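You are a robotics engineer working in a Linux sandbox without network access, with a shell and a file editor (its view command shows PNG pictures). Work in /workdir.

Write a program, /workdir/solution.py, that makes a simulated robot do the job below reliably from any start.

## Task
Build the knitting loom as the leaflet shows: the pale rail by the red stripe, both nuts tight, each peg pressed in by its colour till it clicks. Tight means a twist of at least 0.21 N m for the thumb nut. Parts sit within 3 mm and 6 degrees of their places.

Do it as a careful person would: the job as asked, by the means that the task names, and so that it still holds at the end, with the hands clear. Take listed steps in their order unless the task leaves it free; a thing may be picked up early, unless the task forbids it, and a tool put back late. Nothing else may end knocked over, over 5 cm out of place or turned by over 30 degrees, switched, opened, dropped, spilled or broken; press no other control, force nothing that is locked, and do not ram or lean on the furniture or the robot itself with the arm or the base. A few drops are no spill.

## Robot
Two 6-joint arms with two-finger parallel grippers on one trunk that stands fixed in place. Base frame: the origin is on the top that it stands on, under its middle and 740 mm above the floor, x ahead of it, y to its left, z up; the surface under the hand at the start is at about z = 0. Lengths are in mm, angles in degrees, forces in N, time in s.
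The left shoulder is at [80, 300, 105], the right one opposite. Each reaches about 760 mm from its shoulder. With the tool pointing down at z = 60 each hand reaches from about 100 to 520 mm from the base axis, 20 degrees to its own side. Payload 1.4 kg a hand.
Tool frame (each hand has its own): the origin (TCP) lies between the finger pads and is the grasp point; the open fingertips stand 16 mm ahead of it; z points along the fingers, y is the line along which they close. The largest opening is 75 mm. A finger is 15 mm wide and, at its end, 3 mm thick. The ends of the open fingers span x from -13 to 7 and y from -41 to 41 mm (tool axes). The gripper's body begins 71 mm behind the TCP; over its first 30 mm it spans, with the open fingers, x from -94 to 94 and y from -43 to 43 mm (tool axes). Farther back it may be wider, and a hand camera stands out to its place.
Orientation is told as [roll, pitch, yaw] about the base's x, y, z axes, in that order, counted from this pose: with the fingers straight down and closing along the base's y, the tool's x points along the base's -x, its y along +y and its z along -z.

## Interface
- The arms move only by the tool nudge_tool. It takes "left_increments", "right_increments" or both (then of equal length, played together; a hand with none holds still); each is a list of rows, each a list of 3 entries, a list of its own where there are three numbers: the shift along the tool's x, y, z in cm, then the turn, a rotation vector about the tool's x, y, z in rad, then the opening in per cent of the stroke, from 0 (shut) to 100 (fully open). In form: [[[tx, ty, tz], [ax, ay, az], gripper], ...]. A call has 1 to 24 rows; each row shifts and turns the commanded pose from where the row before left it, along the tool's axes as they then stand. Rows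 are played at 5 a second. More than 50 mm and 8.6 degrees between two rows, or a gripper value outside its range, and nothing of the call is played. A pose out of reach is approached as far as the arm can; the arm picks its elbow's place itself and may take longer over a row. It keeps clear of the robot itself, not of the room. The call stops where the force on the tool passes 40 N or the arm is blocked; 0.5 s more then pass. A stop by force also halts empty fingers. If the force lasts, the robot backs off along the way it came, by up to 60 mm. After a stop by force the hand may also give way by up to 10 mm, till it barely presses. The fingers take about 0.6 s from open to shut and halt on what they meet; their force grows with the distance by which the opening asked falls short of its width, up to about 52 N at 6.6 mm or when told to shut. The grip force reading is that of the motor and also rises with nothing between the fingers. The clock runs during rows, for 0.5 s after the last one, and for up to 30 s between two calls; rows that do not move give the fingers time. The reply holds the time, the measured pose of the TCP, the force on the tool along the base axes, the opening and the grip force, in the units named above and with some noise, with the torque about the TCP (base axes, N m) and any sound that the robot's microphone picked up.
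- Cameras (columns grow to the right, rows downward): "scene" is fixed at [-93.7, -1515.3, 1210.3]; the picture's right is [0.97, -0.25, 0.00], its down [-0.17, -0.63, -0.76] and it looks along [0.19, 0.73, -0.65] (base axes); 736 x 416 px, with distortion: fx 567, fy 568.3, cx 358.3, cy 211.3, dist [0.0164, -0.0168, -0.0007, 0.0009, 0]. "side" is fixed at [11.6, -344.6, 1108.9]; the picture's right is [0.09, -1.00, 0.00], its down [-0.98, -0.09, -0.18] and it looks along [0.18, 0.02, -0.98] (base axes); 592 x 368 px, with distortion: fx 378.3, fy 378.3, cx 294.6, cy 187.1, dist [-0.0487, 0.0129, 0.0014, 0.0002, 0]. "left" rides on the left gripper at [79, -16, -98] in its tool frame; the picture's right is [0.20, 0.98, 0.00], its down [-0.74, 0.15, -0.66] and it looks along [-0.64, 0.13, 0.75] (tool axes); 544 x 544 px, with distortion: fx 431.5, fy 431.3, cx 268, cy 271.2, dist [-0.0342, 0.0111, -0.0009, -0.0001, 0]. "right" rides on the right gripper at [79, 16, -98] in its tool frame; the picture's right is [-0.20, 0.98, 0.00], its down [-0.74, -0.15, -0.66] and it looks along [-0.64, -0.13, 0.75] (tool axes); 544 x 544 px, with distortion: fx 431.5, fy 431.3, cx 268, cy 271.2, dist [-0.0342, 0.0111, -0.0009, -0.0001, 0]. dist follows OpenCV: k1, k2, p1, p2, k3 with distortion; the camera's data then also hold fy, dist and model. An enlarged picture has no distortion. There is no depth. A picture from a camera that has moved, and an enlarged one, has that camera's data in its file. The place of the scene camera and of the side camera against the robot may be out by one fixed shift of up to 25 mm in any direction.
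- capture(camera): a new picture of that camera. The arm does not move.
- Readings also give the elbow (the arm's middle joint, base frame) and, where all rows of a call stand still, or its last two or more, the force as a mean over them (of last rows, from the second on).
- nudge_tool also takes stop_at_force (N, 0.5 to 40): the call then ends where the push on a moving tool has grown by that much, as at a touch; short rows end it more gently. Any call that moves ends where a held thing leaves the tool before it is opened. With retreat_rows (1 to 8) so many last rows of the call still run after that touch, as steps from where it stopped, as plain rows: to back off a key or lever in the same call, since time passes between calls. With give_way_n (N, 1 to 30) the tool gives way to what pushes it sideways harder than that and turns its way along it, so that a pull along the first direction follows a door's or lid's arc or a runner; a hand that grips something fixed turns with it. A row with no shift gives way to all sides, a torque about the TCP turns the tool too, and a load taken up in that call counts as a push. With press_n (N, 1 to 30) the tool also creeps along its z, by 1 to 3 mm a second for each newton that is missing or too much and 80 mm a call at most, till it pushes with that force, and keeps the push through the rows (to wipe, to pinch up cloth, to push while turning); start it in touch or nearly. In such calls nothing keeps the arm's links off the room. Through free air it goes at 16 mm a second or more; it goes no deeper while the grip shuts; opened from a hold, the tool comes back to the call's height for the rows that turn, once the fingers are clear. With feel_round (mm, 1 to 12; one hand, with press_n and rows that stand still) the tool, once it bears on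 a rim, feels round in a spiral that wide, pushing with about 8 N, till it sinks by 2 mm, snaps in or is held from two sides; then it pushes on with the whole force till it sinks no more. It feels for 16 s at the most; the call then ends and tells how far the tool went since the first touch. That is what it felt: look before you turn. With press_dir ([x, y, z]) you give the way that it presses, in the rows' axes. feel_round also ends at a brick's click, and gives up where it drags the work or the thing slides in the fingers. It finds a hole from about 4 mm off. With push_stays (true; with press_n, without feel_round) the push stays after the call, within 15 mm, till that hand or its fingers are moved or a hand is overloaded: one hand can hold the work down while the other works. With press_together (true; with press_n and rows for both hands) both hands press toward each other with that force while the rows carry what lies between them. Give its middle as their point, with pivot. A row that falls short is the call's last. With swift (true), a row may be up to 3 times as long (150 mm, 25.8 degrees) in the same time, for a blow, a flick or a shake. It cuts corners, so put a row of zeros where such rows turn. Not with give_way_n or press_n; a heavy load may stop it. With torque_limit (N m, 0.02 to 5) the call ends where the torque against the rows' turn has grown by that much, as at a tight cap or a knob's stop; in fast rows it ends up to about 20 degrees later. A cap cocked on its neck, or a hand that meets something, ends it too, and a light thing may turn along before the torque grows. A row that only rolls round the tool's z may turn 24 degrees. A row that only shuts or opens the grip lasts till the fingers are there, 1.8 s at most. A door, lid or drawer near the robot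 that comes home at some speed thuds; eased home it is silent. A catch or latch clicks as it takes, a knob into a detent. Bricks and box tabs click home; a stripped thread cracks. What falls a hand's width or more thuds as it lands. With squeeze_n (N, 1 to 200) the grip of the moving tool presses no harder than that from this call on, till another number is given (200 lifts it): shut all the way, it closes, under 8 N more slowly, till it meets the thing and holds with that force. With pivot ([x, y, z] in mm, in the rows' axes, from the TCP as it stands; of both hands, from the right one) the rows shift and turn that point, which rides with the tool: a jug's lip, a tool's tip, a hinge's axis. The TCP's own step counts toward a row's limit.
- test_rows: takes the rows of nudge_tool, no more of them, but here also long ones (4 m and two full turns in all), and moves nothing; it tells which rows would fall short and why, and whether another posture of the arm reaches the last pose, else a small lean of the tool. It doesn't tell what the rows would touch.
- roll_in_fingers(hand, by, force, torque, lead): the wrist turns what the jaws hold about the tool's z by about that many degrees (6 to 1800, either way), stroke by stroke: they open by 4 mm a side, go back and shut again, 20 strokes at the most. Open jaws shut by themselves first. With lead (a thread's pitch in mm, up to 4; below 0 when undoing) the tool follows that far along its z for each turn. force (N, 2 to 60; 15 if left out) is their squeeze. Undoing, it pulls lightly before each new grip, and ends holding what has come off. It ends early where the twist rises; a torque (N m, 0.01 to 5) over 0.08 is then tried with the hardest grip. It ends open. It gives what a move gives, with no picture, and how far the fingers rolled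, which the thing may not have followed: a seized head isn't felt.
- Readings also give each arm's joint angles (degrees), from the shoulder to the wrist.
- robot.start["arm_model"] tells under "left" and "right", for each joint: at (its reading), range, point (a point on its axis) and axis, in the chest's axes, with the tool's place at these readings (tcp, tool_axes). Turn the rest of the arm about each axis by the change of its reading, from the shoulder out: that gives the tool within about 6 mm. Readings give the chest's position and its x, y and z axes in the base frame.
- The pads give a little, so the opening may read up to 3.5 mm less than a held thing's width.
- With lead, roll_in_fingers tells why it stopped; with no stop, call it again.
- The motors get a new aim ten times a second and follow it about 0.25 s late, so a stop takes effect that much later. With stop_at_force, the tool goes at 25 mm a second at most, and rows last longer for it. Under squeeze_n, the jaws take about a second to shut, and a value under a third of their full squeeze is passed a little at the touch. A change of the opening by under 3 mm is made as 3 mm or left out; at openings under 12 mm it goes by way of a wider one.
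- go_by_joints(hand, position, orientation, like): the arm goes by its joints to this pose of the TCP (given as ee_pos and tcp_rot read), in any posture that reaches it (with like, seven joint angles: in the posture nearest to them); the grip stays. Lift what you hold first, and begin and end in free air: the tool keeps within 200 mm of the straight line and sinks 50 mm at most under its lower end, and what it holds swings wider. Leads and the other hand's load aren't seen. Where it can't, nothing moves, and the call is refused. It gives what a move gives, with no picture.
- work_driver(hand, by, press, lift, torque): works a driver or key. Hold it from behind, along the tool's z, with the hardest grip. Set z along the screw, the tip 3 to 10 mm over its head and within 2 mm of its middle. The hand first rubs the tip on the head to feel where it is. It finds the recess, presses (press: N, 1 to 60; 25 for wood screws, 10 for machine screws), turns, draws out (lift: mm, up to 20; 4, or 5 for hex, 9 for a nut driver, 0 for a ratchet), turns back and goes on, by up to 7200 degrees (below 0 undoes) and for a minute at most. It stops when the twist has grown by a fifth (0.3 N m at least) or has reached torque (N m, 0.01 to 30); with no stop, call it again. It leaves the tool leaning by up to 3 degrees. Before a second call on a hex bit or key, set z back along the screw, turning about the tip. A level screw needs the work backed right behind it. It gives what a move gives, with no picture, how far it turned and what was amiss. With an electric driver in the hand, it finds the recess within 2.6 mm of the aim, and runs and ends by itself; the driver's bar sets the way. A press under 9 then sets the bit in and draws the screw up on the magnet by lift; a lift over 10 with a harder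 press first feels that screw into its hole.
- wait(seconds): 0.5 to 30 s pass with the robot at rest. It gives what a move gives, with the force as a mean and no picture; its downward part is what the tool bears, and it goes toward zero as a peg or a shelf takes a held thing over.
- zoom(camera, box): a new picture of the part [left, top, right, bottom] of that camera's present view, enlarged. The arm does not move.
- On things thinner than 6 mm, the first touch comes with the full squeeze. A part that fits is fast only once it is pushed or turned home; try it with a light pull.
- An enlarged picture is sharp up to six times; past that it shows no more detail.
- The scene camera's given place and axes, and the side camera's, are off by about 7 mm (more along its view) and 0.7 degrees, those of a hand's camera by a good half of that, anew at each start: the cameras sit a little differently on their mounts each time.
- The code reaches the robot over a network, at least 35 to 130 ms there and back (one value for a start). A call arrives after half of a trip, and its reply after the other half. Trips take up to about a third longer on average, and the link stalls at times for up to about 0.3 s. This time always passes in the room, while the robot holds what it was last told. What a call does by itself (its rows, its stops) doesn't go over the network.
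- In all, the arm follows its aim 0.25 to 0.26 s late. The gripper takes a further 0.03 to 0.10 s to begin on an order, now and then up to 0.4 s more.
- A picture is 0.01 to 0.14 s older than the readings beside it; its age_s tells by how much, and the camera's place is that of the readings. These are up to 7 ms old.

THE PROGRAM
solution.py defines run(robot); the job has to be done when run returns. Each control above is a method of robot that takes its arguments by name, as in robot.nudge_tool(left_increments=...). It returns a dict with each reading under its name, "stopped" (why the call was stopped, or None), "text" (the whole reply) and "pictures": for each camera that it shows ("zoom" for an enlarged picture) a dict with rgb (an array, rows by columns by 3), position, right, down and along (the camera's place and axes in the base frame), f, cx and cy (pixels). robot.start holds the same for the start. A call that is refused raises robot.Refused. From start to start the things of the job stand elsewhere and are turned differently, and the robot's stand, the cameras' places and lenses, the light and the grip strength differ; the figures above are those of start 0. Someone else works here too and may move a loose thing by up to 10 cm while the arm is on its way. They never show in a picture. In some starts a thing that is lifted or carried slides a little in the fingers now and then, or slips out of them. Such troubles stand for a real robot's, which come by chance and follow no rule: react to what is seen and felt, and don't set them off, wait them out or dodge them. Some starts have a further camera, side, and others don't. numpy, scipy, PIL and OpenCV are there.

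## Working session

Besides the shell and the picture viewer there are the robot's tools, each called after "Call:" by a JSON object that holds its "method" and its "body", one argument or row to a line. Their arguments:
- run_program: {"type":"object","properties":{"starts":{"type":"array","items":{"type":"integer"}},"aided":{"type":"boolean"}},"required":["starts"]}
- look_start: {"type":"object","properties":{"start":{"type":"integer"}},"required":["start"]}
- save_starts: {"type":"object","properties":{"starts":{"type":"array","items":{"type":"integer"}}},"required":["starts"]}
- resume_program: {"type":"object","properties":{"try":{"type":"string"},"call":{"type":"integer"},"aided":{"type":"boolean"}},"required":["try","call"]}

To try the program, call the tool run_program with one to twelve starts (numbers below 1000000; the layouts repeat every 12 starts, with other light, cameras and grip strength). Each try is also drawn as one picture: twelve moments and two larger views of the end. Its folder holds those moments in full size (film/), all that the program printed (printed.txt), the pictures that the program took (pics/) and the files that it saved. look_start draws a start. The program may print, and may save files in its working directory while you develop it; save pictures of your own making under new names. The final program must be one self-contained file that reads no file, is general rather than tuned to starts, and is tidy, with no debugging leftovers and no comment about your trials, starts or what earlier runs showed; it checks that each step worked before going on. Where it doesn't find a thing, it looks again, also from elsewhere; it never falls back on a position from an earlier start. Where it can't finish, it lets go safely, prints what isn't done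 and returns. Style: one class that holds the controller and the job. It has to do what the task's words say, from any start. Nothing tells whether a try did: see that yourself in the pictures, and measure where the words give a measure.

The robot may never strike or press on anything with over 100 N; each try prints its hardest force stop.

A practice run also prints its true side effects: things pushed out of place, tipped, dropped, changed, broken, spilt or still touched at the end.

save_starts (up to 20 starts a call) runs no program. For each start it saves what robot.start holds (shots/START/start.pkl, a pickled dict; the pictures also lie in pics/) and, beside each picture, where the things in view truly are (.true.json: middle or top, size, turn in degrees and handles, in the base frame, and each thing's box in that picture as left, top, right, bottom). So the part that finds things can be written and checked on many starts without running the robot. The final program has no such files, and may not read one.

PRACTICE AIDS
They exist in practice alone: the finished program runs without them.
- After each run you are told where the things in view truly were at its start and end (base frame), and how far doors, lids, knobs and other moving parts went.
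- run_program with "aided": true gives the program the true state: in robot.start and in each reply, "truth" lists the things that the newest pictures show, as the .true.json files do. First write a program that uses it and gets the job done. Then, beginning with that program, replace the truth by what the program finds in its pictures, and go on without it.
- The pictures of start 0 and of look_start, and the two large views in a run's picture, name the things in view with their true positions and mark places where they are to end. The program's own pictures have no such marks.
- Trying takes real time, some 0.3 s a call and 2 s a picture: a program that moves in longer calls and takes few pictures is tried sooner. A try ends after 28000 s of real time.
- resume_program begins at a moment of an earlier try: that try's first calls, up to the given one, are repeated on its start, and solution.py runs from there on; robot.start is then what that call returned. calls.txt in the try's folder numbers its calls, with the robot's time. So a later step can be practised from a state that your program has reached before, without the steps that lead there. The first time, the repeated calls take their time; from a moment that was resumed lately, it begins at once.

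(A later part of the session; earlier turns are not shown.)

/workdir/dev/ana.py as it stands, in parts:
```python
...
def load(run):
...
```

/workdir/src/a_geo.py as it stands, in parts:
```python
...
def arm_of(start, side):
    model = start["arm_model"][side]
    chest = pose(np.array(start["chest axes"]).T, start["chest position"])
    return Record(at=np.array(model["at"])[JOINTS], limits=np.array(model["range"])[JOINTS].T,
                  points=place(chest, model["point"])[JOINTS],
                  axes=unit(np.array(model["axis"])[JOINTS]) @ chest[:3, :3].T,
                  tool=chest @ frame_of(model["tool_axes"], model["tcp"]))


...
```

Call:
{"method": "run_program", "body": {
  "starts": [234,235,236,237,238,239,240,241,242,243,244,245]
}}

```text
start 234: the program ran to its end; ended at 1486 s after 1203 calls; force stops 0; side effects: none; picture: runs/045_start234/film.png
truly, at the start (base frame, mm): knitting loom stand middle [268.0, -250.0, 41.0], turned -94.0 degrees; pale rail middle [384.0, -166.0, 11.0], turned -86.0 degrees; dark rail middle [461.0, -297.0, 11.0], turned -88.0 degrees; clamp bar middle [279.0, -21.0, 7.0], turned -169.0 degrees; clamp bar middle [131.0, -123.0, 7.0], turned 13.0 degrees; orange loom peg middle [102.0, -454.0, 7.0], turned -142.0 degrees; teal loom peg middle [386.0, -486.0, 7.0], turned 88.0 degrees; orange loom peg middle [196.0, -484.0, 7.0], turned -167.0 degrees; teal loom peg middle [288.0, -592.0, 34.0], turned 90.0 degrees; orange loom peg middle [181.0, -683.0, 7.0], turned -121.0 degrees; teal loom peg middle [160.0, -520.0, 7.0], turned 95.0 degrees; orange loom peg middle [387.0, -375.0, 7.0], turned 108.0 degrees; teal loom peg middle [355.0, -743.0, 7.0], turned -73.0 degrees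; orange loom peg middle [380.0, -589.0, 7.0], turned -63.0 degrees; teal loom peg middle [83.0, -592.0, 7.0], turned -65.0 degrees; thumb nut middle [130.0, 27.0, 8.0], turned 127.0 degrees
truly, at the end (base frame, mm): knitting loom stand middle [268.0, -250.0, 41.0], turned -94.0 degrees; pale rail middle [240.0, -249.0, 45.0], turned -94.0 degrees; dark rail middle [296.0, -252.0, 45.0], turned 86.0 degrees; clamp bar middle [259.0, -379.0, 63.0], turned 86.0 degrees; clamp bar middle [276.0, -120.0, 63.0], turned -93.0 degrees; orange loom peg middle [298.0, -212.0, 72.0], turned -160.0 degrees; teal loom peg middle [301.0, -172.0, 73.0], turned -163.0 degrees; orange loom peg middle [240.0, -249.0, 72.0], turned -170.0 degrees; teal loom peg middle [290.0, -332.0, 73.0], turned 167.0 degrees; orange loom peg middle [245.0, -169.0, 72.0], turned -147.0 degrees; teal loom peg middle [296.0, -252.0, 73.0], turned -171.0 degrees; orange loom peg middle [293.0, -292.0, 72.0], turned 176.0 degrees; teal loom peg middle [237.0, -289.0, 73.0], turned -152.0 degrees; orange loom peg middle [234.0, -329.0, 72.0], turned -172.0 degrees; teal loom peg middle [242.0, -209.0, 72.0], turned -151.0 degrees; thumb nut middle [276.0, -120.0, 77.0], turned 161.0 degrees
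The left thumb nut is tight at 0.33 N m.
The right thumb nut is tight at 0.48 N m.
The loom is built.

start 235: the program ran to its end; ended at 1661 s after 1459 calls; force stops 0; side effects: none; picture: runs/045_start235/film.png
truly, at the start (base frame, mm): knitting loom stand middle [261.0, -265.0, 41.0], turned -87.0 degrees; pale rail middle [379.0, -235.0, 11.0], turned -90.0 degrees; dark rail middle [435.0, -232.0, 11.0], turned -86.0 degrees; clamp bar middle [429.0, -15.0, 7.0], turned 158.0 degrees; clamp bar middle [185.0, -42.0, 7.0], turned -75.0 degrees; orange loom peg middle [243.0, -466.0, 34.0], turned 90.0 degrees; teal loom peg middle [347.0, -523.0, 7.0], turned -46.0 degrees; orange loom peg middle [68.0, -472.0, 7.0], turned -87.0 degrees; teal loom peg middle [431.0, -510.0, 7.0], turned 172.0 degrees; orange loom peg middle [203.0, -707.0, 7.0], turned -130.0 degrees; teal loom peg middle [243.0, -550.0, 34.0], turned 90.0 degrees; orange loom peg middle [387.0, -453.0, 7.0], turned 169.0 degrees; teal loom peg middle [283.0, -726.0, 7.0], turned 93.0 degrees; orange loom peg middle [371.0, -607.0, 7.0], turned -67.0 degrees; teal loom peg middle [192.0, -558.0, 7.0], turned 83.0 degrees; thumb nut middle [270.0, 52.0, 8.0], turned -119.0 degrees
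truly, at the end (base frame, mm): knitting loom stand middle [261.0, -265.0, 41.0], turned -87.0 degrees; pale rail middle [233.0, -267.0, 45.0], turned -87.0 degrees; dark rail middle [289.0, -264.0, 45.0], turned -87.0 degrees; clamp bar middle [266.0, -395.0, 63.0], turned 93.0 degrees; clamp bar middle [255.0, -136.0, 63.0], turned -87.0 degrees; orange loom peg middle [291.0, -304.0, 73.0], turned 156.0 degrees; teal loom peg middle [285.0, -184.0, 73.0], turned 169.0 degrees; orange loom peg middle [287.0, -224.0, 72.0], turned -102.0 degrees; teal loom peg middle [235.0, -307.0, 73.0], turned 170.0 degrees; orange loom peg middle [229.0, -187.0, 73.0], turned -153.0 degrees; teal loom peg middle [293.0, -344.0, 72.0], turned 154.0 degrees; orange loom peg middle [236.0, -347.0, 73.0], turned 129.0 degrees; teal loom peg middle [231.0, -227.0, 72.0], turned -139.0 degrees; orange loom peg middle [233.0, -267.0, 73.0], turned -120.0 degrees; teal loom peg middle [289.0, -264.0, 73.0], turned -168.0 degrees; thumb nut middle [255.0, -136.0, 77.0], turned -154.0 degrees
The left thumb nut is tight at 0.34 N m.
Setback: stopped in row 1 (right hand): the held thing left the tool; the commanded pose is now the measured one
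The right thumb nut is tight at 0.36 N m.
The loom is built.

start 236: the program ran to its end; ended at 1493 s after 1220 calls; force stops 0; side effects: none; picture: runs/045_start236/film.png
truly, at the start (base frame, mm): knitting loom stand middle [280.0, -200.0, 41.0], turned -90.0 degrees; pale rail middle [411.0, -224.0, 11.0], turned -93.0 degrees; dark rail middle [479.0, -90.0, 11.0], turned 94.0 degrees; clamp bar middle [390.0, 52.0, 7.0], turned -69.0 degrees; clamp bar middle [266.0, 15.0, 7.0], turned -123.0 degrees; orange loom peg middle [156.0, -274.0, 7.0], turned -158.0 degrees; teal loom peg middle [473.0, -434.0, 7.0], turned -103.0 degrees; orange loom peg middle [243.0, -458.0, 34.0], turned 90.0 degrees; teal loom peg middle [405.0, -533.0, 7.0], turned 13.0 degrees; orange loom peg middle [164.0, -502.0, 7.0], turned -151.0 degrees; teal loom peg middle [243.0, -500.0, 34.0], turned 90.0 degrees; orange loom peg middle [430.0, -410.0, 7.0], turned 81.0 degrees; teal loom peg middle [176.0, -675.0, 7.0], turned -115.0 degrees; orange loom peg middle [288.0, -500.0, 34.0], turned 90.0 degrees; teal loom peg middle [243.0, -542.0, 34.0], turned 90.0 degrees; thumb nut middle [163.0, 126.0, 8.0], turned 163.0 degrees
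truly, at the end (base frame, mm): knitting loom stand middle [280.0, -200.0, 41.0], turned -90.0 degrees; pale rail middle [251.0, -201.0, 45.0], turned -90.0 degrees; dark rail middle [307.0, -200.0, 45.0], turned 90.0 degrees; clamp bar middle [279.0, -330.0, 63.0], turned -90.0 degrees; clamp bar middle [279.0, -70.0, 63.0], turned 90.0 degrees; orange loom peg middle [251.0, -281.0, 73.0], turned 164.0 degrees; teal loom peg middle [307.0, -120.0, 73.0], turned -175.0 degrees; orange loom peg middle [307.0, -240.0, 73.0], turned 171.0 degrees; teal loom peg middle [252.0, -160.0, 72.0], turned -142.0 degrees; orange loom peg middle [252.0, -120.0, 72.0], turned -139.0 degrees; teal loom peg middle [307.0, -280.0, 72.0], turned 168.0 degrees; orange loom peg middle [251.0, -201.0, 72.0], turned -142.0 degrees; teal loom peg middle [251.0, -241.0, 72.0], turned -164.0 degrees; orange loom peg middle [307.0, -160.0, 73.0], turned 172.0 degrees; teal loom peg middle [307.0, -200.0, 72.0], turned -170.0 degrees; thumb nut middle [280.0, -70.0, 77.0], turned -125.0 degrees
Setback: the pale part has moved
The left thumb nut is tight at 0.39 N m.
The right thumb nut is tight at 0.37 N m.
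The loom is built.

start 237: the program ran to its end; ended at 1291 s after 1032 calls; force stops 0; side effects: none; picture: runs/045_start237/film.png
truly, at the start (base frame, mm): knitting loom stand middle [267.0, -253.0, 41.0], turned -85.0 degrees; pale rail middle [381.0, -242.0, 11.0], turned -92.0 degrees; dark rail middle [444.0, -226.0, 11.0], turned -90.0 degrees; clamp bar middle [378.0, 6.0, 7.0], turned -42.0 degrees; clamp bar middle [248.0, -14.0, 7.0], turned -121.0 degrees; orange loom peg middle [150.0, -338.0, 7.0], turned 103.0 degrees; teal loom peg middle [414.0, -454.0, 7.0], turned 100.0 degrees; orange loom peg middle [243.0, -508.0, 34.0], turned 90.0 degrees; teal loom peg middle [322.0, -604.0, 7.0], turned 154.0 degrees; orange loom peg middle [123.0, -699.0, 7.0], turned -76.0 degrees; teal loom peg middle [243.0, -550.0, 34.0], turned 90.0 degrees; orange loom peg middle [363.0, -489.0, 7.0], turned 116.0 degrees; teal loom peg middle [344.0, -725.0, 7.0], turned -108.0 degrees; orange loom peg middle [350.0, -563.0, 7.0], turned 156.0 degrees; teal loom peg middle [90.0, -500.0, 7.0], turned 160.0 degrees; thumb nut middle [121.0, 47.0, 8.0], turned 126.0 degrees
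truly, at the end (base frame, mm): knitting loom stand middle [267.0, -253.0, 41.0], turned -85.0 degrees; pale rail middle [238.0, -256.0, 45.0], turned -85.0 degrees; dark rail middle [294.0, -250.0, 45.0], turned 96.0 degrees; clamp bar middle [278.0, -382.0, 63.0], turned -84.0 degrees; clamp bar middle [254.0, -123.0, 63.0], turned -85.0 degrees; orange loom peg middle [231.0, -176.0, 72.0], turned -142.0 degrees; teal loom peg middle [294.0, -250.0, 73.0], turned -158.0 degrees; orange loom peg middle [291.0, -210.0, 73.0], turned -164.0 degrees; teal loom peg middle [235.0, -216.0, 72.0], turned -150.0 degrees; orange loom peg middle [298.0, -290.0, 73.0], turned 172.0 degrees; teal loom peg middle [287.0, -170.0, 73.0], turned -164.0 degrees; orange loom peg middle [246.0, -335.0, 72.0], turned 169.0 degrees; teal loom peg middle [242.0, -296.0, 73.0], turned -154.0 degrees; orange loom peg middle [238.0, -256.0, 73.0], turned -153.0 degrees; teal loom peg middle [302.0, -330.0, 72.0], turned 178.0 degrees; thumb nut middle [254.0, -123.0, 77.0], turned 153.0 degrees
The left thumb nut is tight at 0.36 N m.
The right thumb nut is tight at 0.39 N m.
The loom is built.

start 238: the program ran to its end; ended at 1543 s after 1268 calls; force stops 0; side effects: none; picture: runs/045_start238/film.png
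truly, at the start (base frame, mm): knitting loom stand middle [280.0, -150.0, 41.0], turned -90.0 degrees; pale rail middle [403.0, -155.0, 11.0], turned -88.0 degrees; dark rail middle [478.0, -195.0, 11.0], turned 84.0 degrees; clamp bar middle [119.0, -127.0, 7.0], turned 99.0 degrees; clamp bar middle [352.0, 89.0, 7.0], turned -68.0 degrees; orange loom peg middle [171.0, -350.0, 7.0], turned 85.0 degrees; teal loom peg middle [323.0, -396.0, 7.0], turned 93.0 degrees; orange loom peg middle [243.0, -408.0, 34.0], turned 90.0 degrees; teal loom peg middle [364.0, -526.0, 7.0], turned 53.0 degrees; orange loom peg middle [187.0, -521.0, 7.0], turned -148.0 degrees; teal loom peg middle [243.0, -450.0, 34.0], turned 90.0 degrees; orange loom peg middle [393.0, -345.0, 7.0], turned 67.0 degrees; teal loom peg middle [352.0, -604.0, 7.0], turned -114.0 degrees; orange loom peg middle [430.0, -437.0, 7.0], turned 153.0 degrees; teal loom peg middle [243.0, -492.0, 34.0], turned 90.0 degrees; thumb nut middle [163.0, 180.0, 8.0], turned 153.0 degrees
truly, at the end (base frame, mm): knitting loom stand middle [280.0, -150.0, 41.0], turned -90.0 degrees; pale rail middle [252.0, -150.0, 45.0], turned -90.0 degrees; dark rail middle [307.0, -150.0, 45.0], turned 90.0 degrees; clamp bar middle [280.0, -20.0, 63.0], turned 90.0 degrees; clamp bar middle [279.0, -280.0, 63.0], turned -90.0 degrees; orange loom peg middle [307.0, -190.0, 73.0], turned -158.0 degrees; teal loom peg middle [252.0, -190.0, 73.0], turned -126.0 degrees; orange loom peg middle [307.0, -110.0, 73.0], turned -169.0 degrees; teal loom peg middle [307.0, -230.0, 72.0], turned -160.0 degrees; orange loom peg middle [252.0, -231.0, 73.0], turned -162.0 degrees; teal loom peg middle [307.0, -150.0, 73.0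], turned 169.0 degrees; orange loom peg middle [252.0, -70.0, 72.0], turned -138.0 degrees; teal loom peg middle [252.0, -110.0, 72.0], turned -122.0 degrees; orange loom peg middle [252.0, -150.0, 73.0], turned -160.0 degrees; teal loom peg middle [307.0, -70.0, 73.0], turned -149.0 degrees; thumb nut middle [280.0, -20.0, 77.0], turned -152.0 degrees
Setback: the bar part has moved
The left thumb nut is tight at 0.43 N m.
The right thumb nut is tight at 0.33 N m.
The loom is built.

start 239: the program ran to its end; ended at 1537 s after 1223 calls; force stops 0; side effects: none; picture: runs/045_start239/film.png
truly, at the start (base frame, mm): knitting loom stand middle [280.0, -150.0, 41.0], turned -90.0 degrees; pale rail middle [408.0, -187.0, 11.0], turned -88.0 degrees; dark rail middle [473.0, -135.0, 11.0], turned 93.0 degrees; clamp bar middle [169.0, 82.0, 7.0], turned -165.0 degrees; clamp bar middle [346.0, 85.0, 7.0], turned 86.0 degrees; orange loom peg middle [132.0, -185.0, 7.0], turned 85.0 degrees; teal loom peg middle [411.0, -403.0, 7.0], turned 83.0 degrees; orange loom peg middle [158.0, -372.0, 7.0], turned -4.0 degrees; teal loom peg middle [288.0, -492.0, 34.0], turned 90.0 degrees; orange loom peg middle [262.0, -596.0, 7.0], turned -85.0 degrees; teal loom peg middle [87.0, -422.0, 7.0], turned 162.0 degrees; orange loom peg middle [344.0, -336.0, 7.0], turned 138.0 degrees; teal loom peg middle [422.0, -508.0, 7.0], turned -89.0 degrees; orange loom peg middle [288.0, -450.0, 34.0], turned 90.0 degrees; teal loom peg middle [96.0, -499.0, 7.0], turned -90.0 degrees; thumb nut middle [64.0, 140.0, 8.0], turned -83.0 degrees
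truly, at the end (base frame, mm): knitting loom stand middle [280.0, -150.0, 41.0], turned -90.0 degrees; pale rail middle [252.0, -150.0, 45.0], turned -90.0 degrees; dark rail middle [308.0, -151.0, 45.0], turned 90.0 degrees; clamp bar middle [280.0, -21.0, 63.0], turned 90.0 degrees; clamp bar middle [280.0, -280.0, 63.0], turned 90.0 degrees; orange loom peg middle [252.0, -70.0, 73.0], turned -105.0 degrees; teal loom peg middle [308.0, -71.0, 73.0], turned -158.0 degrees; orange loom peg middle [252.0, -230.0, 72.0], turned -179.0 degrees; teal loom peg middle [308.0, -231.0, 72.0], turned 169.0 degrees; orange loom peg middle [252.0, -150.0, 72.0], turned -137.0 degrees; teal loom peg middle [308.0, -151.0, 72.0], turned -146.0 degrees; orange loom peg middle [308.0, -111.0, 72.0], turned -157.0 degrees; teal loom peg middle [252.0, -190.0, 72.0], turned -157.0 degrees; orange loom peg middle [308.0, -191.0, 72.0], turned 170.0 degrees; teal loom peg middle [252.0, -110.0, 73.0], turned -104.0 degrees; thumb nut middle [280.0, -280.0, 77.0], turned -1.0 degrees
The left thumb nut is tight at 0.36 N m.
The right thumb nut is tight at 0.34 N m.
The loom is built.

start 240: the program ran to its end; ended at 1415 s after 1097 calls; force stops 0; side effects: none; picture: runs/045_start240/film.png
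truly, at the start (base frame, mm): knitting loom stand middle [275.0, -252.0, 41.0], turned -93.0 degrees; pale rail middle [386.0, -237.0, 11.0], turned -91.0 degrees; dark rail middle [469.0, -269.0, 11.0], turned -85.0 degrees; clamp bar middle [167.0, -125.0, 7.0], turned -14.0 degrees; clamp bar middle [462.0, -21.0, 7.0], turned -128.0 degrees; orange loom peg middle [243.0, -466.0, 34.0], turned 90.0 degrees; teal loom peg middle [358.0, -522.0, 7.0], turned 126.0 degrees; orange loom peg middle [243.0, -508.0, 34.0], turned 90.0 degrees; teal loom peg middle [383.0, -604.0, 7.0], turned 90.0 degrees; orange loom peg middle [177.0, -615.0, 7.0], turned -78.0 degrees; teal loom peg middle [89.0, -442.0, 7.0], turned -14.0 degrees; orange loom peg middle [386.0, -459.0, 7.0], turned -137.0 degrees; teal loom peg middle [288.0, -634.0, 34.0], turned 90.0 degrees; orange loom peg middle [288.0, -550.0, 34.0], turned 90.0 degrees; teal loom peg middle [243.0, -592.0, 34.0], turned 90.0 degrees; thumb nut middle [62.0, 85.0, 8.0], turned 148.0 degrees
truly, at the end (base frame, mm): knitting loom stand middle [275.0, -252.0, 41.0], turned -93.0 degrees; pale rail middle [246.0, -251.0, 45.0], turned -93.0 degrees; dark rail middle [302.0, -254.0, 45.0], turned 87.0 degrees; clamp bar middle [281.0, -123.0, 63.0], turned -93.0 degrees; clamp bar middle [267.0, -381.0, 63.0], turned -93.0 degrees; orange loom peg middle [300.0, -293.0, 73.0], turned 168.0 degrees; teal loom peg middle [307.0, -174.0, 73.0], turned -152.0 degrees; orange loom peg middle [242.0, -331.0, 72.0], turned 168.0 degrees; teal loom peg middle [249.0, -211.0, 72.0], turned 177.0 degrees; orange loom peg middle [250.0, -171.0, 73.0], turned -127.0 degrees; teal loom peg middle [244.0, -291.0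, 72.0], turned 176.0 degrees; orange loom peg middle [246.0, -251.0, 73.0], turned -158.0 degrees; teal loom peg middle [298.0, -333.0, 73.0], turned 166.0 degrees; orange loom peg middle [305.0, -214.0, 72.0], turned -172.0 degrees; teal loom peg middle [302.0, -254.0, 73.0], turned -172.0 degrees; thumb nut middle [268.0, -382.0, 77.0], turned 103.0 degrees
The left thumb nut is tight at 0.40 N m.
The right thumb nut is tight at 0.33 N m.
The loom is built.

start 241: the program ran to its end; ended at 1447 s after 1160 calls; force stops 0; side effects: none; picture: runs/045_start241/film.png
truly, at the start (base frame, mm): knitting loom stand middle [243.0, -218.0, 41.0], turned -102.0 degrees; pale rail middle [412.0, -198.0, 11.0], turned -89.0 degrees; dark rail middle [466.0, -298.0, 11.0], turned 88.0 degrees; clamp bar middle [85.0, -39.0, 7.0], turned -2.0 degrees; clamp bar middle [261.0, 16.0, 7.0], turned 84.0 degrees; orange loom peg middle [324.0, -420.0, 7.0], turned -180.0 degrees; teal loom peg middle [386.0, -513.0, 7.0], turned 4.0 degrees; orange loom peg middle [243.0, -508.0, 34.0], turned 90.0 degrees; teal loom peg middle [433.0, -566.0, 7.0], turned -81.0 degrees; orange loom peg middle [112.0, -631.0, 7.0], turned -77.0 degrees; teal loom peg middle [243.0, -550.0, 34.0], turned 90.0 degrees; orange loom peg middle [327.0, -476.0, 7.0], turned 84.0 degrees; teal loom peg middle [366.0, -576.0, 7.0], turned -65.0 degrees; orange loom peg middle [288.0, -550.0, 34.0], turned 90.0 degrees; teal loom peg middle [243.0, -592.0, 34.0], turned 90.0 degrees; thumb nut middle [249.0, 236.0, 8.0], turned 77.0 degrees
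truly, at the end (base frame, mm): knitting loom stand middle [243.0, -218.0, 41.0], turned -102.0 degrees; pale rail middle [215.0, -213.0, 45.0], turned -102.0 degrees; dark rail middle [270.0, -224.0, 45.0], turned 78.0 degrees; clamp bar middle [215.0, -345.0, 63.0], turned -102.0 degrees; clamp bar middle [269.0, -91.0, 63.0], turned 78.0 degrees; orange loom peg middle [198.0, -291.0, 73.0], turned -170.0 degrees; teal loom peg middle [286.0, -146.0, 73.0], turned -150.0 degrees; orange loom peg middle [261.0, -263.0, 73.0], turned 159.0 degrees; teal loom peg middle [223.0, -173.0, 73.0], turned -129.0 degrees; orange loom peg middle [215.0, -213.0, 72.0], turned -145.0 degrees; teal loom peg middle [253.0, -302.0, 73.0], turned 178.0 degrees; orange loom peg middle [231.0, -134.0, 73.0], turned -108.0 degrees; teal loom peg middle [206.0, -252.0, 73.0], turned -149.0 degrees; orange loom peg middle [278.0, -185.0, 73.0], turned 179.0 degrees; teal loom peg middle [270.0, -224.0, 72.0], turned -162.0 degrees; thumb nut middle [216.0, -345.0, 77.0], turned 45.0 degrees
The left thumb nut is tight at 0.45 N m.
Setback: stopped in row 3 (right hand): the held thing left the tool; the commanded pose is now the measured one
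The right thumb nut is tight at 0.43 N m.
The loom is built.

start 242: the program ran to its end; ended at 1316 s after 1074 calls; force stops 0; side effects: none; picture: runs/045_start242/film.png
truly, at the start (base frame, mm): knitting loom stand middle [280.0, -250.0, 41.0], turned -90.0 degrees; pale rail middle [380.0, -236.0, 11.0], turned -94.0 degrees; dark rail middle [441.0, -377.0, 11.0], turned -89.0 degrees; clamp bar middle [349.0, 47.0, 7.0], turned -11.0 degrees; clamp bar middle [141.0, -136.0, 7.0], turned -122.0 degrees; orange loom peg middle [146.0, -444.0, 7.0], turned 9.0 degrees; teal loom peg middle [288.0, -508.0, 34.0], turned 90.0 degrees; orange loom peg middle [243.0, -508.0, 34.0], turned 90.0 degrees; teal loom peg middle [288.0, -592.0, 34.0], turned 90.0 degrees; orange loom peg middle [131.0, -643.0, 7.0], turned -46.0 degrees; teal loom peg middle [95.0, -503.0, 7.0], turned -103.0 degrees; orange loom peg middle [338.0, -479.0, 7.0], turned -139.0 degrees; teal loom peg middle [288.0, -634.0, 34.0], turned 90.0 degrees; orange loom peg middle [288.0, -550.0, 34.0], turned 90.0 degrees; teal loom peg middle [186.0, -547.0, 7.0], turned 85.0 degrees; thumb nut middle [285.0, 22.0, 8.0], turned -54.0 degrees
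truly, at the end (base frame, mm): knitting loom stand middle [280.0, -250.0, 41.0], turned -90.0 degrees; pale rail middle [252.0, -250.0, 45.0], turned -90.0 degrees; dark rail middle [307.0, -250.0, 45.0], turned 90.0 degrees; clamp bar middle [279.0, -379.0, 63.0], turned -90.0 degrees; clamp bar middle [279.0, -120.0, 63.0], turned 90.0 degrees; orange loom peg middle [252.0, -330.0, 73.0], turned 175.0 degrees; teal loom peg middle [307.0, -330.0, 72.0], turned 151.0 degrees; orange loom peg middle [308.0, -210.0, 73.0], turned -170.0 degrees; teal loom peg middle [308.0, -170.0, 72.0], turned -151.0 degrees; orange loom peg middle [252.0, -170.0, 72.0], turned -123.0 degrees; teal loom peg middle [252.0, -210.0, 72.0], turned -159.0 degrees; orange loom peg middle [252.0, -250.0, 72.0], turned -180.0 degrees; teal loom peg middle [308.0, -250.0, 72.0], turned -170.0 degrees; orange loom peg middle [307.0, -290.0, 72.0], turned 171.0 degrees; teal loom peg middle [252.0, -290.0, 73.0], turned -175.0 degrees; thumb nut middle [280.0, -380.0, 77.0], turned 15.0 degrees
Setback: the nut part has moved
The left thumb nut is tight at 0.35 N m.
The right thumb nut is tight at 0.36 N m.
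The loom is built.

start 243: the program ran to its end; ended at 1461 s after 1207 calls; force stops 0; side effects: none; picture: runs/045_start243/film.png
truly, at the start (base frame, mm): knitting loom stand middle [265.0, -253.0, 41.0], turned -89.0 degrees; pale rail middle [379.0, -322.0, 11.0], turned -92.0 degrees; dark rail middle [468.0, -142.0, 11.0], turned -95.0 degrees; clamp bar middle [401.0, -12.0, 7.0], turned 176.0 degrees; clamp bar middle [140.0, -76.0, 7.0], turned 57.0 degrees; orange loom peg middle [165.0, -389.0, 7.0], turned 78.0 degrees; teal loom peg middle [288.0, -508.0, 34.0], turned 90.0 degrees; orange loom peg middle [70.0, -432.0, 7.0], turned -34.0 degrees; teal loom peg middle [385.0, -538.0, 7.0], turned 30.0 degrees; orange loom peg middle [133.0, -735.0, 7.0], turned -95.0 degrees; teal loom peg middle [152.0, -530.0, 7.0], turned 131.0 degrees; orange loom peg middle [288.0, -466.0, 34.0], turned 90.0 degrees; teal loom peg middle [431.0, -602.0, 7.0], turned 127.0 degrees; orange loom peg middle [288.0, -550.0, 34.0], turned 90.0 degrees; teal loom peg middle [243.0, -592.0, 34.0], turned 90.0 degrees; thumb nut middle [244.0, 74.0, 8.0], turned 126.0 degrees
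truly, at the end (base frame, mm): knitting loom stand middle [265.0, -253.0, 41.0], turned -89.0 degrees; pale rail middle [237.0, -252.0, 45.0], turned -89.0 degrees; dark rail middle [293.0, -253.0, 45.0], turned -89.0 degrees; clamp bar middle [267.0, -382.0, 63.0], turned 91.0 degrees; clamp bar middle [263.0, -123.0, 63.0], turned -89.0 degrees; orange loom peg middle [238.0, -332.0, 72.0], turned -163.0 degrees; teal loom peg middle [294.0, -333.0, 72.0], turned 151.0 degrees; orange loom peg middle [236.0, -172.0, 72.0], turned 131.0 degrees; teal loom peg middle [292.0, -173.0, 72.0], turned -138.0 degrees; orange loom peg middle [237.0, -252.0, 72.0], turned -158.0 degrees; teal loom peg middle [238.0, -292.0, 72.0], turned 90.0 degrees; orange loom peg middle [294.0, -293.0, 73.0], turned 151.0 degrees; teal loom peg middle [236.0, -212.0, 73.0], turned -173.0 degrees; orange loom peg middle [293.0, -213.0, 72.0], turned 171.0 degrees; teal loom peg middle [293.0, -253.0, 72.0], turned -169.0 degrees; thumb nut middle [267.0, -383.0, 77.0], turned 75.0 degrees
Setback: the pale part has moved
The left thumb nut is tight at 0.39 N m.
The right thumb nut is tight at 0.36 N m.
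Setback: stopped in row 9 (right hand): the held thing left the tool; the commanded pose is now the measured one
Setback: stopped in row 5 (right hand): the held thing left the tool; the commanded pose is now the measured one
The loom is built.

start 244: the program ran to its end; ended at 1477 s after 1415 calls; force stops 0; side effects: none; picture: runs/045_start244/film.png
truly, at the start (base frame, mm): knitting loom stand middle [280.0, -235.0, 41.0], turned -91.0 degrees; pale rail middle [390.0, -250.0, 11.0], turned -90.0 degrees; dark rail middle [446.0, -237.0, 11.0], turned -93.0 degrees; clamp bar middle [283.0, 21.0, 7.0], turned -72.0 degrees; clamp bar middle [111.0, -102.0, 7.0], turned 21.0 degrees; orange loom peg middle [131.0, -389.0, 7.0], turned 178.0 degrees; teal loom peg middle [420.0, -463.0, 7.0], turned -57.0 degrees; orange loom peg middle [149.0, -479.0, 7.0], turned 164.0 degrees; teal loom peg middle [282.0, -577.0, 34.0], turned 89.0 degrees; orange loom peg middle [130.0, -711.0, 7.0], turned 164.0 degrees; teal loom peg middle [238.0, -534.0, 34.0], turned 89.0 degrees; orange loom peg middle [337.0, -437.0, 7.0], turned -89.0 degrees; teal loom peg middle [339.0, -696.0, 7.0], turned -159.0 degrees; orange loom peg middle [283.0, -535.0, 34.0], turned 89.0 degrees; teal loom peg middle [155.0, -609.0, 7.0], turned 83.0 degrees; thumb nut middle [149.0, 85.0, 8.0], turned -37.0 degrees
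truly, at the end (base frame, mm): knitting loom stand middle [280.0, -235.0, 41.0], turned -91.0 degrees; pale rail middle [252.0, -234.0, 45.0], turned -91.0 degrees; dark rail middle [308.0, -235.0, 45.0], turned 89.0 degrees; clamp bar middle [282.0, -105.0, 63.0], turned -91.0 degrees; clamp bar middle [277.0, -364.0, 63.0], turned -91.0 degrees; orange loom peg middle [251.0, -314.0, 73.0], turned -174.0 degrees; teal loom peg middle [253.0, -194.0, 73.0], turned -173.0 degrees; orange loom peg middle [254.0, -154.0, 72.0], turned -142.0 degrees; teal loom peg middle [308.0, -235.0, 73.0], turned 169.0 degrees; orange loom peg middle [252.0, -234.0, 72.0], turned 175.0 degrees; teal loom peg middle [309.0, -155.0, 73.0], turned -170.0 degrees; orange loom peg middle [307.0, -275.0, 72.0], turned -54.0 degrees; teal loom peg middle [252.0, -274.0, 73.0], turned -179.0 degrees; orange loom peg middle [309.0, -195.0, 73.0], turned 170.0 degrees; teal loom peg middle [306.0, -315.0, 72.0], turned -177.0 degrees; thumb nut middle [283.0, -105.0, 77.0], turned 14.0 degrees
The left thumb nut is tight at 0.39 N m.
The right thumb nut is tight at 0.51 N m.
The loom is built.

start 245: the program ran to its end; ended at 1458 s after 1123 calls; force stops 0; side effects: none; picture: runs/045_start245/film.png
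truly, at the start (base frame, mm): knitting loom stand middle [271.0, -258.0, 41.0], turned -90.0 degrees; pale rail middle [381.0, -245.0, 11.0], turned -93.0 degrees; dark rail middle [453.0, -258.0, 11.0], turned 99.0 degrees; clamp bar middle [476.0, -2.0, 7.0], turned -67.0 degrees; clamp bar middle [216.0, -27.0, 7.0], turned -102.0 degrees; orange loom peg middle [243.0, -466.0, 34.0], turned 90.0 degrees; teal loom peg middle [345.0, -521.0, 7.0], turned 53.0 degrees; orange loom peg middle [80.0, -502.0, 7.0], turned -90.0 degrees; teal loom peg middle [288.0, -592.0, 34.0], turned 90.0 degrees; orange loom peg middle [169.0, -702.0, 7.0], turned 161.0 degrees; teal loom peg middle [143.0, -524.0, 7.0], turned 69.0 degrees; orange loom peg middle [402.0, -437.0, 7.0], turned 171.0 degrees; teal loom peg middle [301.0, -696.0, 7.0], turned 173.0 degrees; orange loom peg middle [288.0, -550.0, 34.0], turned 90.0 degrees; teal loom peg middle [163.0, -577.0, 7.0], turned 142.0 degrees; thumb nut middle [306.0, 103.0, 8.0], turned 128.0 degrees
truly, at the end (base frame, mm): knitting loom stand middle [271.0, -258.0, 41.0], turned -90.0 degrees; pale rail middle [243.0, -258.0, 45.0], turned -90.0 degrees; dark rail middle [298.0, -257.0, 45.0], turned -90.0 degrees; clamp bar middle [271.0, -387.0, 63.0], turned -90.0 degrees; clamp bar middle [270.0, -128.0, 63.0], turned -90.0 degrees; orange loom peg middle [298.0, -297.0, 73.0], turned 151.0 degrees; teal loom peg middle [243.0, -298.0, 73.0], turned -166.0 degrees; orange loom peg middle [243.0, -178.0, 72.0], turned 164.0 degrees; teal loom peg middle [299.0, -337.0, 72.0], turned 149.0 degrees; orange loom peg middle [243.0, -258.0, 73.0], turned -162.0 degrees; teal loom peg middle [298.0, -177.0, 73.0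], turned -140.0 degrees; orange loom peg middle [243.0, -338.0, 72.0], turned 170.0 degrees; teal loom peg middle [243.0, -218.0, 72.0], turned 165.0 degrees; orange loom peg middle [298.0, -217.0, 72.0], turned -169.0 degrees; teal loom peg middle [298.0, -257.0, 72.0], turned -171.0 degrees; thumb nut middle [271.0, -388.0, 77.0], turned 163.0 degrees
The left thumb nut is tight at 0.39 N m.
The right thumb nut is tight at 0.36 N m.
Setback: stopped in row 3 (right hand): the held thing left the tool; the commanded pose is now the measured one
The loom is built.
```

```bash
cd /workdir; ls runs/045_start235 runs/045_start235/film | head -30; ls runs/045_start235/pics | wc -l; ls runs/045_start235/pics | sed -n '1,12p;200,206p'; sed -n '1,3p;440,452p' runs/045_start235/calls.txt | cut -c1-200; md5sum solution.py final_045.keep
```

```text
runs/045_start235:
calls.txt
film
film.png
pics
printed.txt
solution.py

runs/045_start235/film:
00_0s.png
01_48s.png
02_113s.png
03_161s.png
04_250s.png
05_392s.png
06_598s.png
07_775s.png
08_956s.png
09_1122s.png
10_1385s.png
11_1661s.png
478
000_left.json
000_left.png
000_right.json
000_right.png
000_scene.json
000_scene.png
000_side.json
000_side.png
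004_right.json
004_right.png
007_right.json
007_right.png
1446_right.png
144_right.json
144_right.png
1464_right.json
1464_right.png
1474_right.json
1474_right.png
1 5.5 s nudge_tool
2 8.2 s nudge_tool
3 8.3 s capture
440 515.5 s test_rows
441 515.7 s test_rows
442 516.0 s test_rows
443 516.2 s test_rows
444 516.3 s test_rows
445 517.7 s nudge_tool
446 517.8 s test_rows
447 521.0 s nudge_tool
448 521.1 s capture
449 521.2 s zoom
450 522.3 s nudge_tool
451 523.5 s nudge_tool
452 525.9 s nudge_tool
ec21d9f4bcb145548fceb69b8dc9ea9e  solution.py
ec21d9f4bcb145548fceb69b8dc9ea9e  final_045.keep
```

View /workdir/runs/045_start243/film.png

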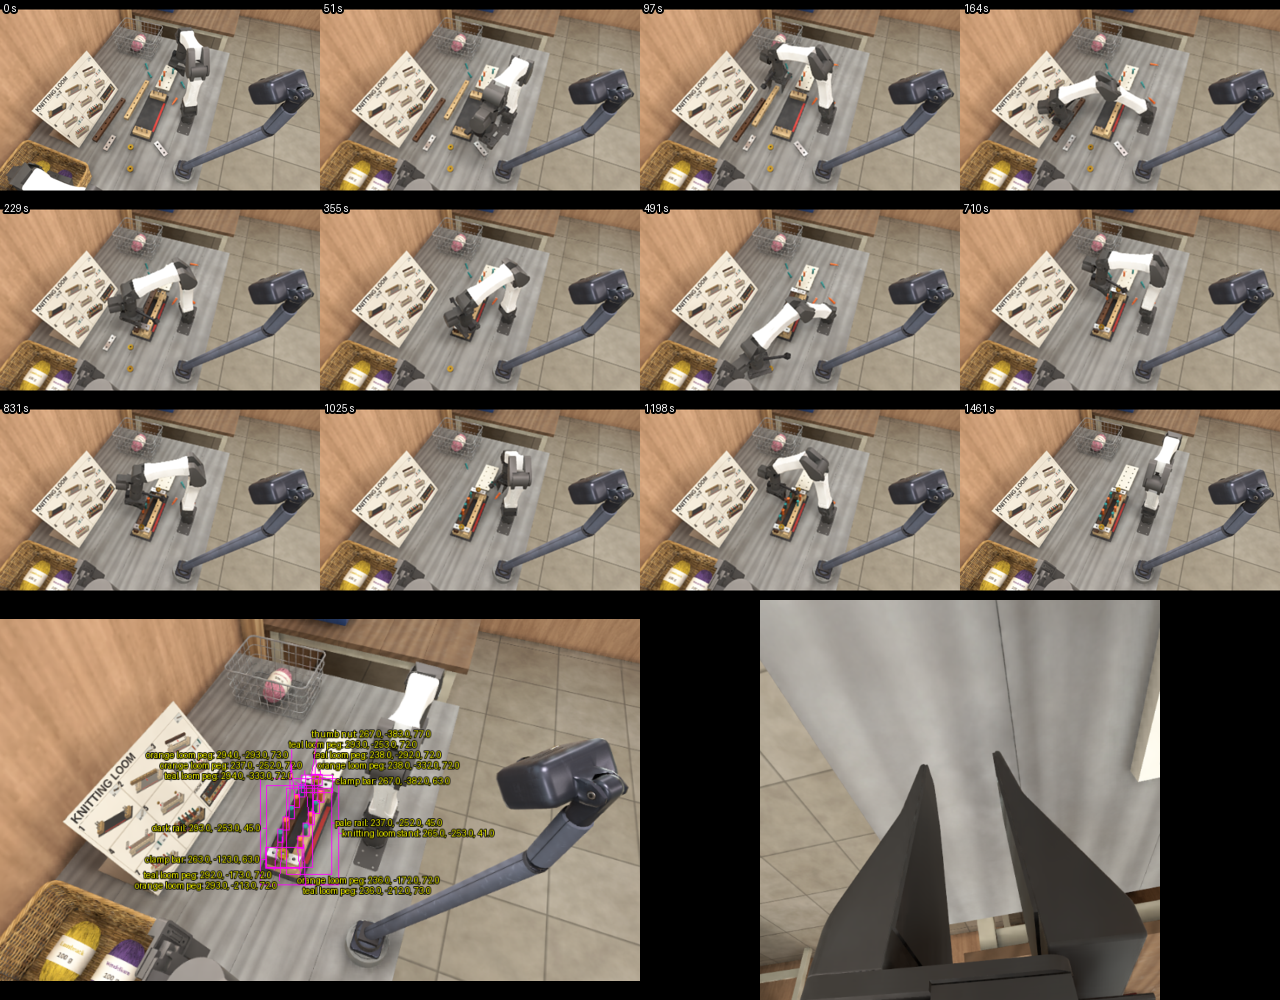

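```bash
cd /workdir; cat runs/045_start235/pics/000_scene.json | head -c 500; python3 - <<'E'
import json,glob,cv2,numpy as np
S={234:(268,-250),235:(261,-265),236:(280,-200),237:(267,-253),238:(280,-150),239:(280,-150),240:(275,-252),241:(243,-218),242:(280,-250),243:(265,-253),244:(280,-235),245:(271,-258)}
ims=[]
for s,(x,y) in S.items():
    d=f'runs/045_start{s}';c=json.load(open(d+'/pics/000_scene.json'));im=cv2.imread(sorted(glob.glob(d+'/film/*.png'))[-1]);k=im.shape[1]/cv2.imread(d+'/pics/000_scene.png').shape[1]
    v=np.array([x,y,50.])-c['position'];z=v@c['along'];f=c.get('f',c.get('fx'));u=k*np.array([c['cx']+f*(v@c['right'])/z,c['cy']+f*(v@c['down'])/z]);r=k*f*185/z
    M=np.array([[200/r,0,200-u[0]*200/r],[0,200/r,200-u[1]*200/r]]);o=cv2.warpAffine(im,M,(400,400),flags=cv2.INTER_CUBIC);cv2.putText(o,str(s),(5,20),0,.7,(0,255,255),2);ims.append(o)
cv2.imwrite('v/end45.png',np.vstack([np.hstack(ims[i:i+4]) for i in(0,4,8)]))
E
```

```text
{"position": [-460.1, -1080.2, 940.6], "right": [0.6837, -0.7298, 0.0], "down": [-0.454, -0.4253, -0.783], "along": [0.5714, 0.5353, -0.6221], "f": 567.0, "cx": 358.3, "cy": 211.3, "fy": 568.3, "dist": [0.0164, -0.0168, -0.0007, 0.0009, 0], "model": "radial", "age_s": 0.024}
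```

View /workdir/v/end45.png

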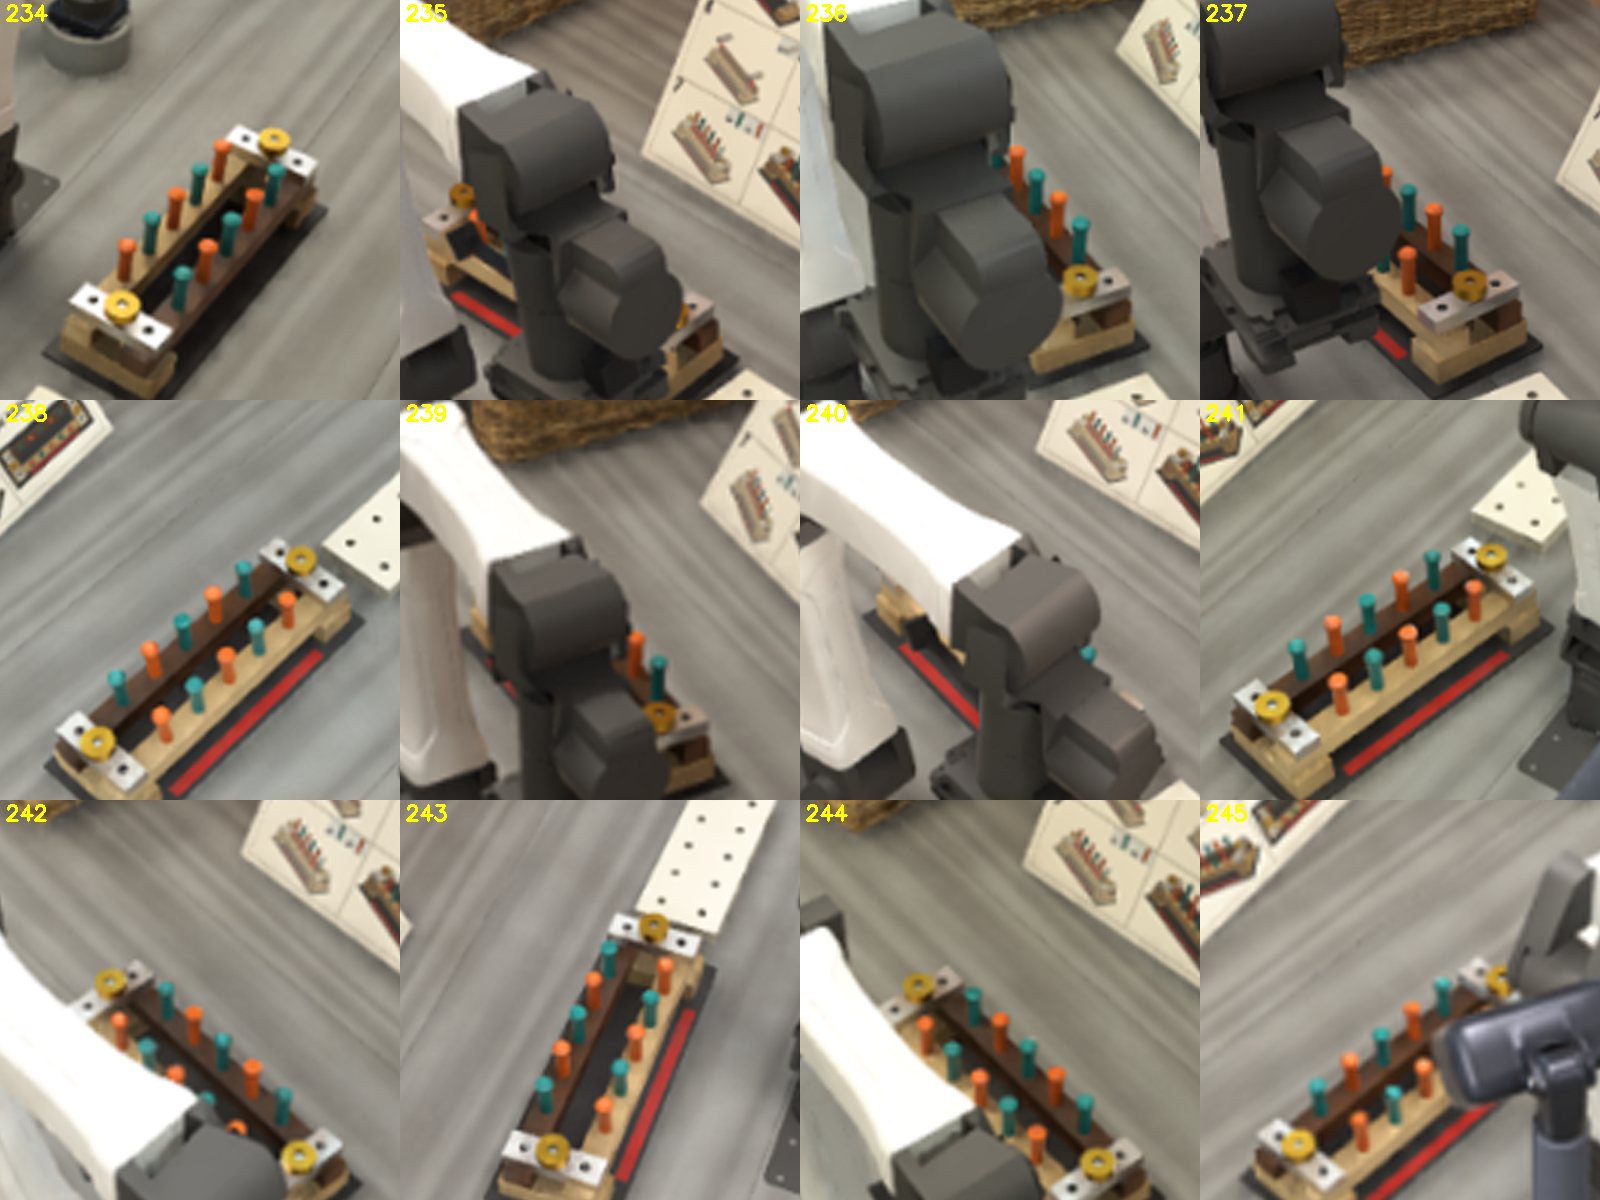

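```bash
cd /workdir; python3 - <<'E'
import json,glob,cv2,numpy as np
S={235:(261,-265),239:(280,-150),240:(275,-252)}
ims=[]
for s,(x,y) in S.items():
  d=f'runs/045_start{s}';c=json.load(open(d+'/pics/000_scene.json'))
  for fn in sorted(glob.glob(d+'/film/*.png'))[-5:-1]:
    im=cv2.imread(fn);k=im.shape[1]/cv2.imread(d+'/pics/000_scene.png').shape[1]
    v=np.array([x,y,50.])-c['position'];z=v@c['along'];f=c['f'];u=k*np.array([c['cx']+f*(v@c['right'])/z,c['cy']+f*(v@c['down'])/z]);r=k*f*165/z
    M=np.array([[200/r,0,200-u[0]*200/r],[0,200/r,200-u[1]*200/r]]);o=cv2.warpAffine(im,M,(400,400),flags=cv2.INTER_CUBIC);cv2.putText(o,f'{s} {fn.split("_")[-1][:-4]}',(5,20),0,.7,(0,255,255),2);ims.append(o)
cv2.imwrite('v/end45b.png',np.vstack([np.hstack(ims[i:i+4]) for i in(0,4,8)]))
E
grep -n "#" solution.py | cut -c1-150; grep -n -i -E "start [0-9]|trial|earlier|debug|truth" solution.py; grep -c "^class " solution.py; cmp solution.py runs/045_start245/solution.py && echo same
```

```text
21:# ---------------------------------------------------------------- poses
106:# ---------------------------------------------------------------- the arm
109:STICTION = np.array([0.3, -0.3, 0.3, -0.45, 0.5, 0.6])  # degrees, signed so that a wiggle barely moves the tool
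110:DRAG = np.array([0.15, 0.2, 0.22, 0.55, 0.35, 0.8])  # degrees by which a moving joint trails its command
112:MASSES = (1.2, 1.0, 0.45, 0.4, 0.6)  # kg, from the upper arm to the gripper
115:# Postures that together show all of the table within reach, and each joint at work.
176:# ---------------------------------------------------------------- the kit and the hand
183:SUPPORTS, FLOORS = ("stand", "holder", *RAILS), (0, 8, 18, 34, 56)  # what a part may fall on, and how high that is
428:# ---------------------------------------------------------------- the grips and the steps
430:GRIP_DEPTH = 9.5  # how far ahead of the TCP the fingertips hold a part
432:PRESS_LEAN = 8  # degrees; leaning so, the soft wrist doesn't dodge sideways under a push
433:PRESS_LIMIT = 31  # N
435:THREAD_START = 7.3  # how far above its bar a nut rests on the thread
436:TIGHT = 0.32  # N m, half as much again as the job asks for
525:# ---------------------------------------------------------------- pictures
527:SWELL = 0.3  # pixels
530:# The ranges of hue, saturation, chroma and vividness.
836:            mirrored = 0.6 * (kind == "bar")  # steel may mirror wood
960:# ---------------------------------------------------------------- the controller and the job
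962:CLUTTER_TOP, FLARE = 160, 0.1  # how high other things are taken to be, and how they may widen upward
963:BERTH = np.full(3, 18)  # the gaps that a travelling hand keeps from things and clutter, and its wrist from both
964:HOVER = 50  # how far short of a grip the hand stops to look
965:DETOUR = 4  # the risk that is put on laying a part down and taking it again
966:HARD = 12  # the risk above which it pays to move something aside
967:SWEEP = 112  # degrees to either side in a stroke on a nut
968:# The way of a peg's head as the peg is stood up: away from the rail's side, above the table, the hand's lean.
970:# For each joint, in degrees: its offset, its sag for one N m, and a rest that changes as the arm moves.
997:    # ------------------------------------------------------------ where everything is
1095:    # ------------------------------------------------------------ looking
1236:    # ------------------------------------------------------------ moving
1422:    # ------------------------------------------------------------ choosing how
1571:    # ------------------------------------------------------------ handling parts
1789:    # ------------------------------------------------------------ nuts
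1866:    # ------------------------------------------------------------ the job
706:    trial = thing(item.kind, item.pose, item.shape)
707:    step = np.r_[search_pose(view, trial, others, doubt), 0]
709:        trial.pose = twisted(item.pose, doubt @ step[:6])
710:        points, normals, stuff = outline(view, trial, others)
719:        rates = edge_rates(view, points, normals, trial.pose[:3, 3])
728:    distrust = 0.1 * min(sum(coincide(trial, old) for old in view.mirages), 3)
732:        _, met, owner = first_hits(view.camera[:3, 3], rays, [trial, *others])
1
same
```

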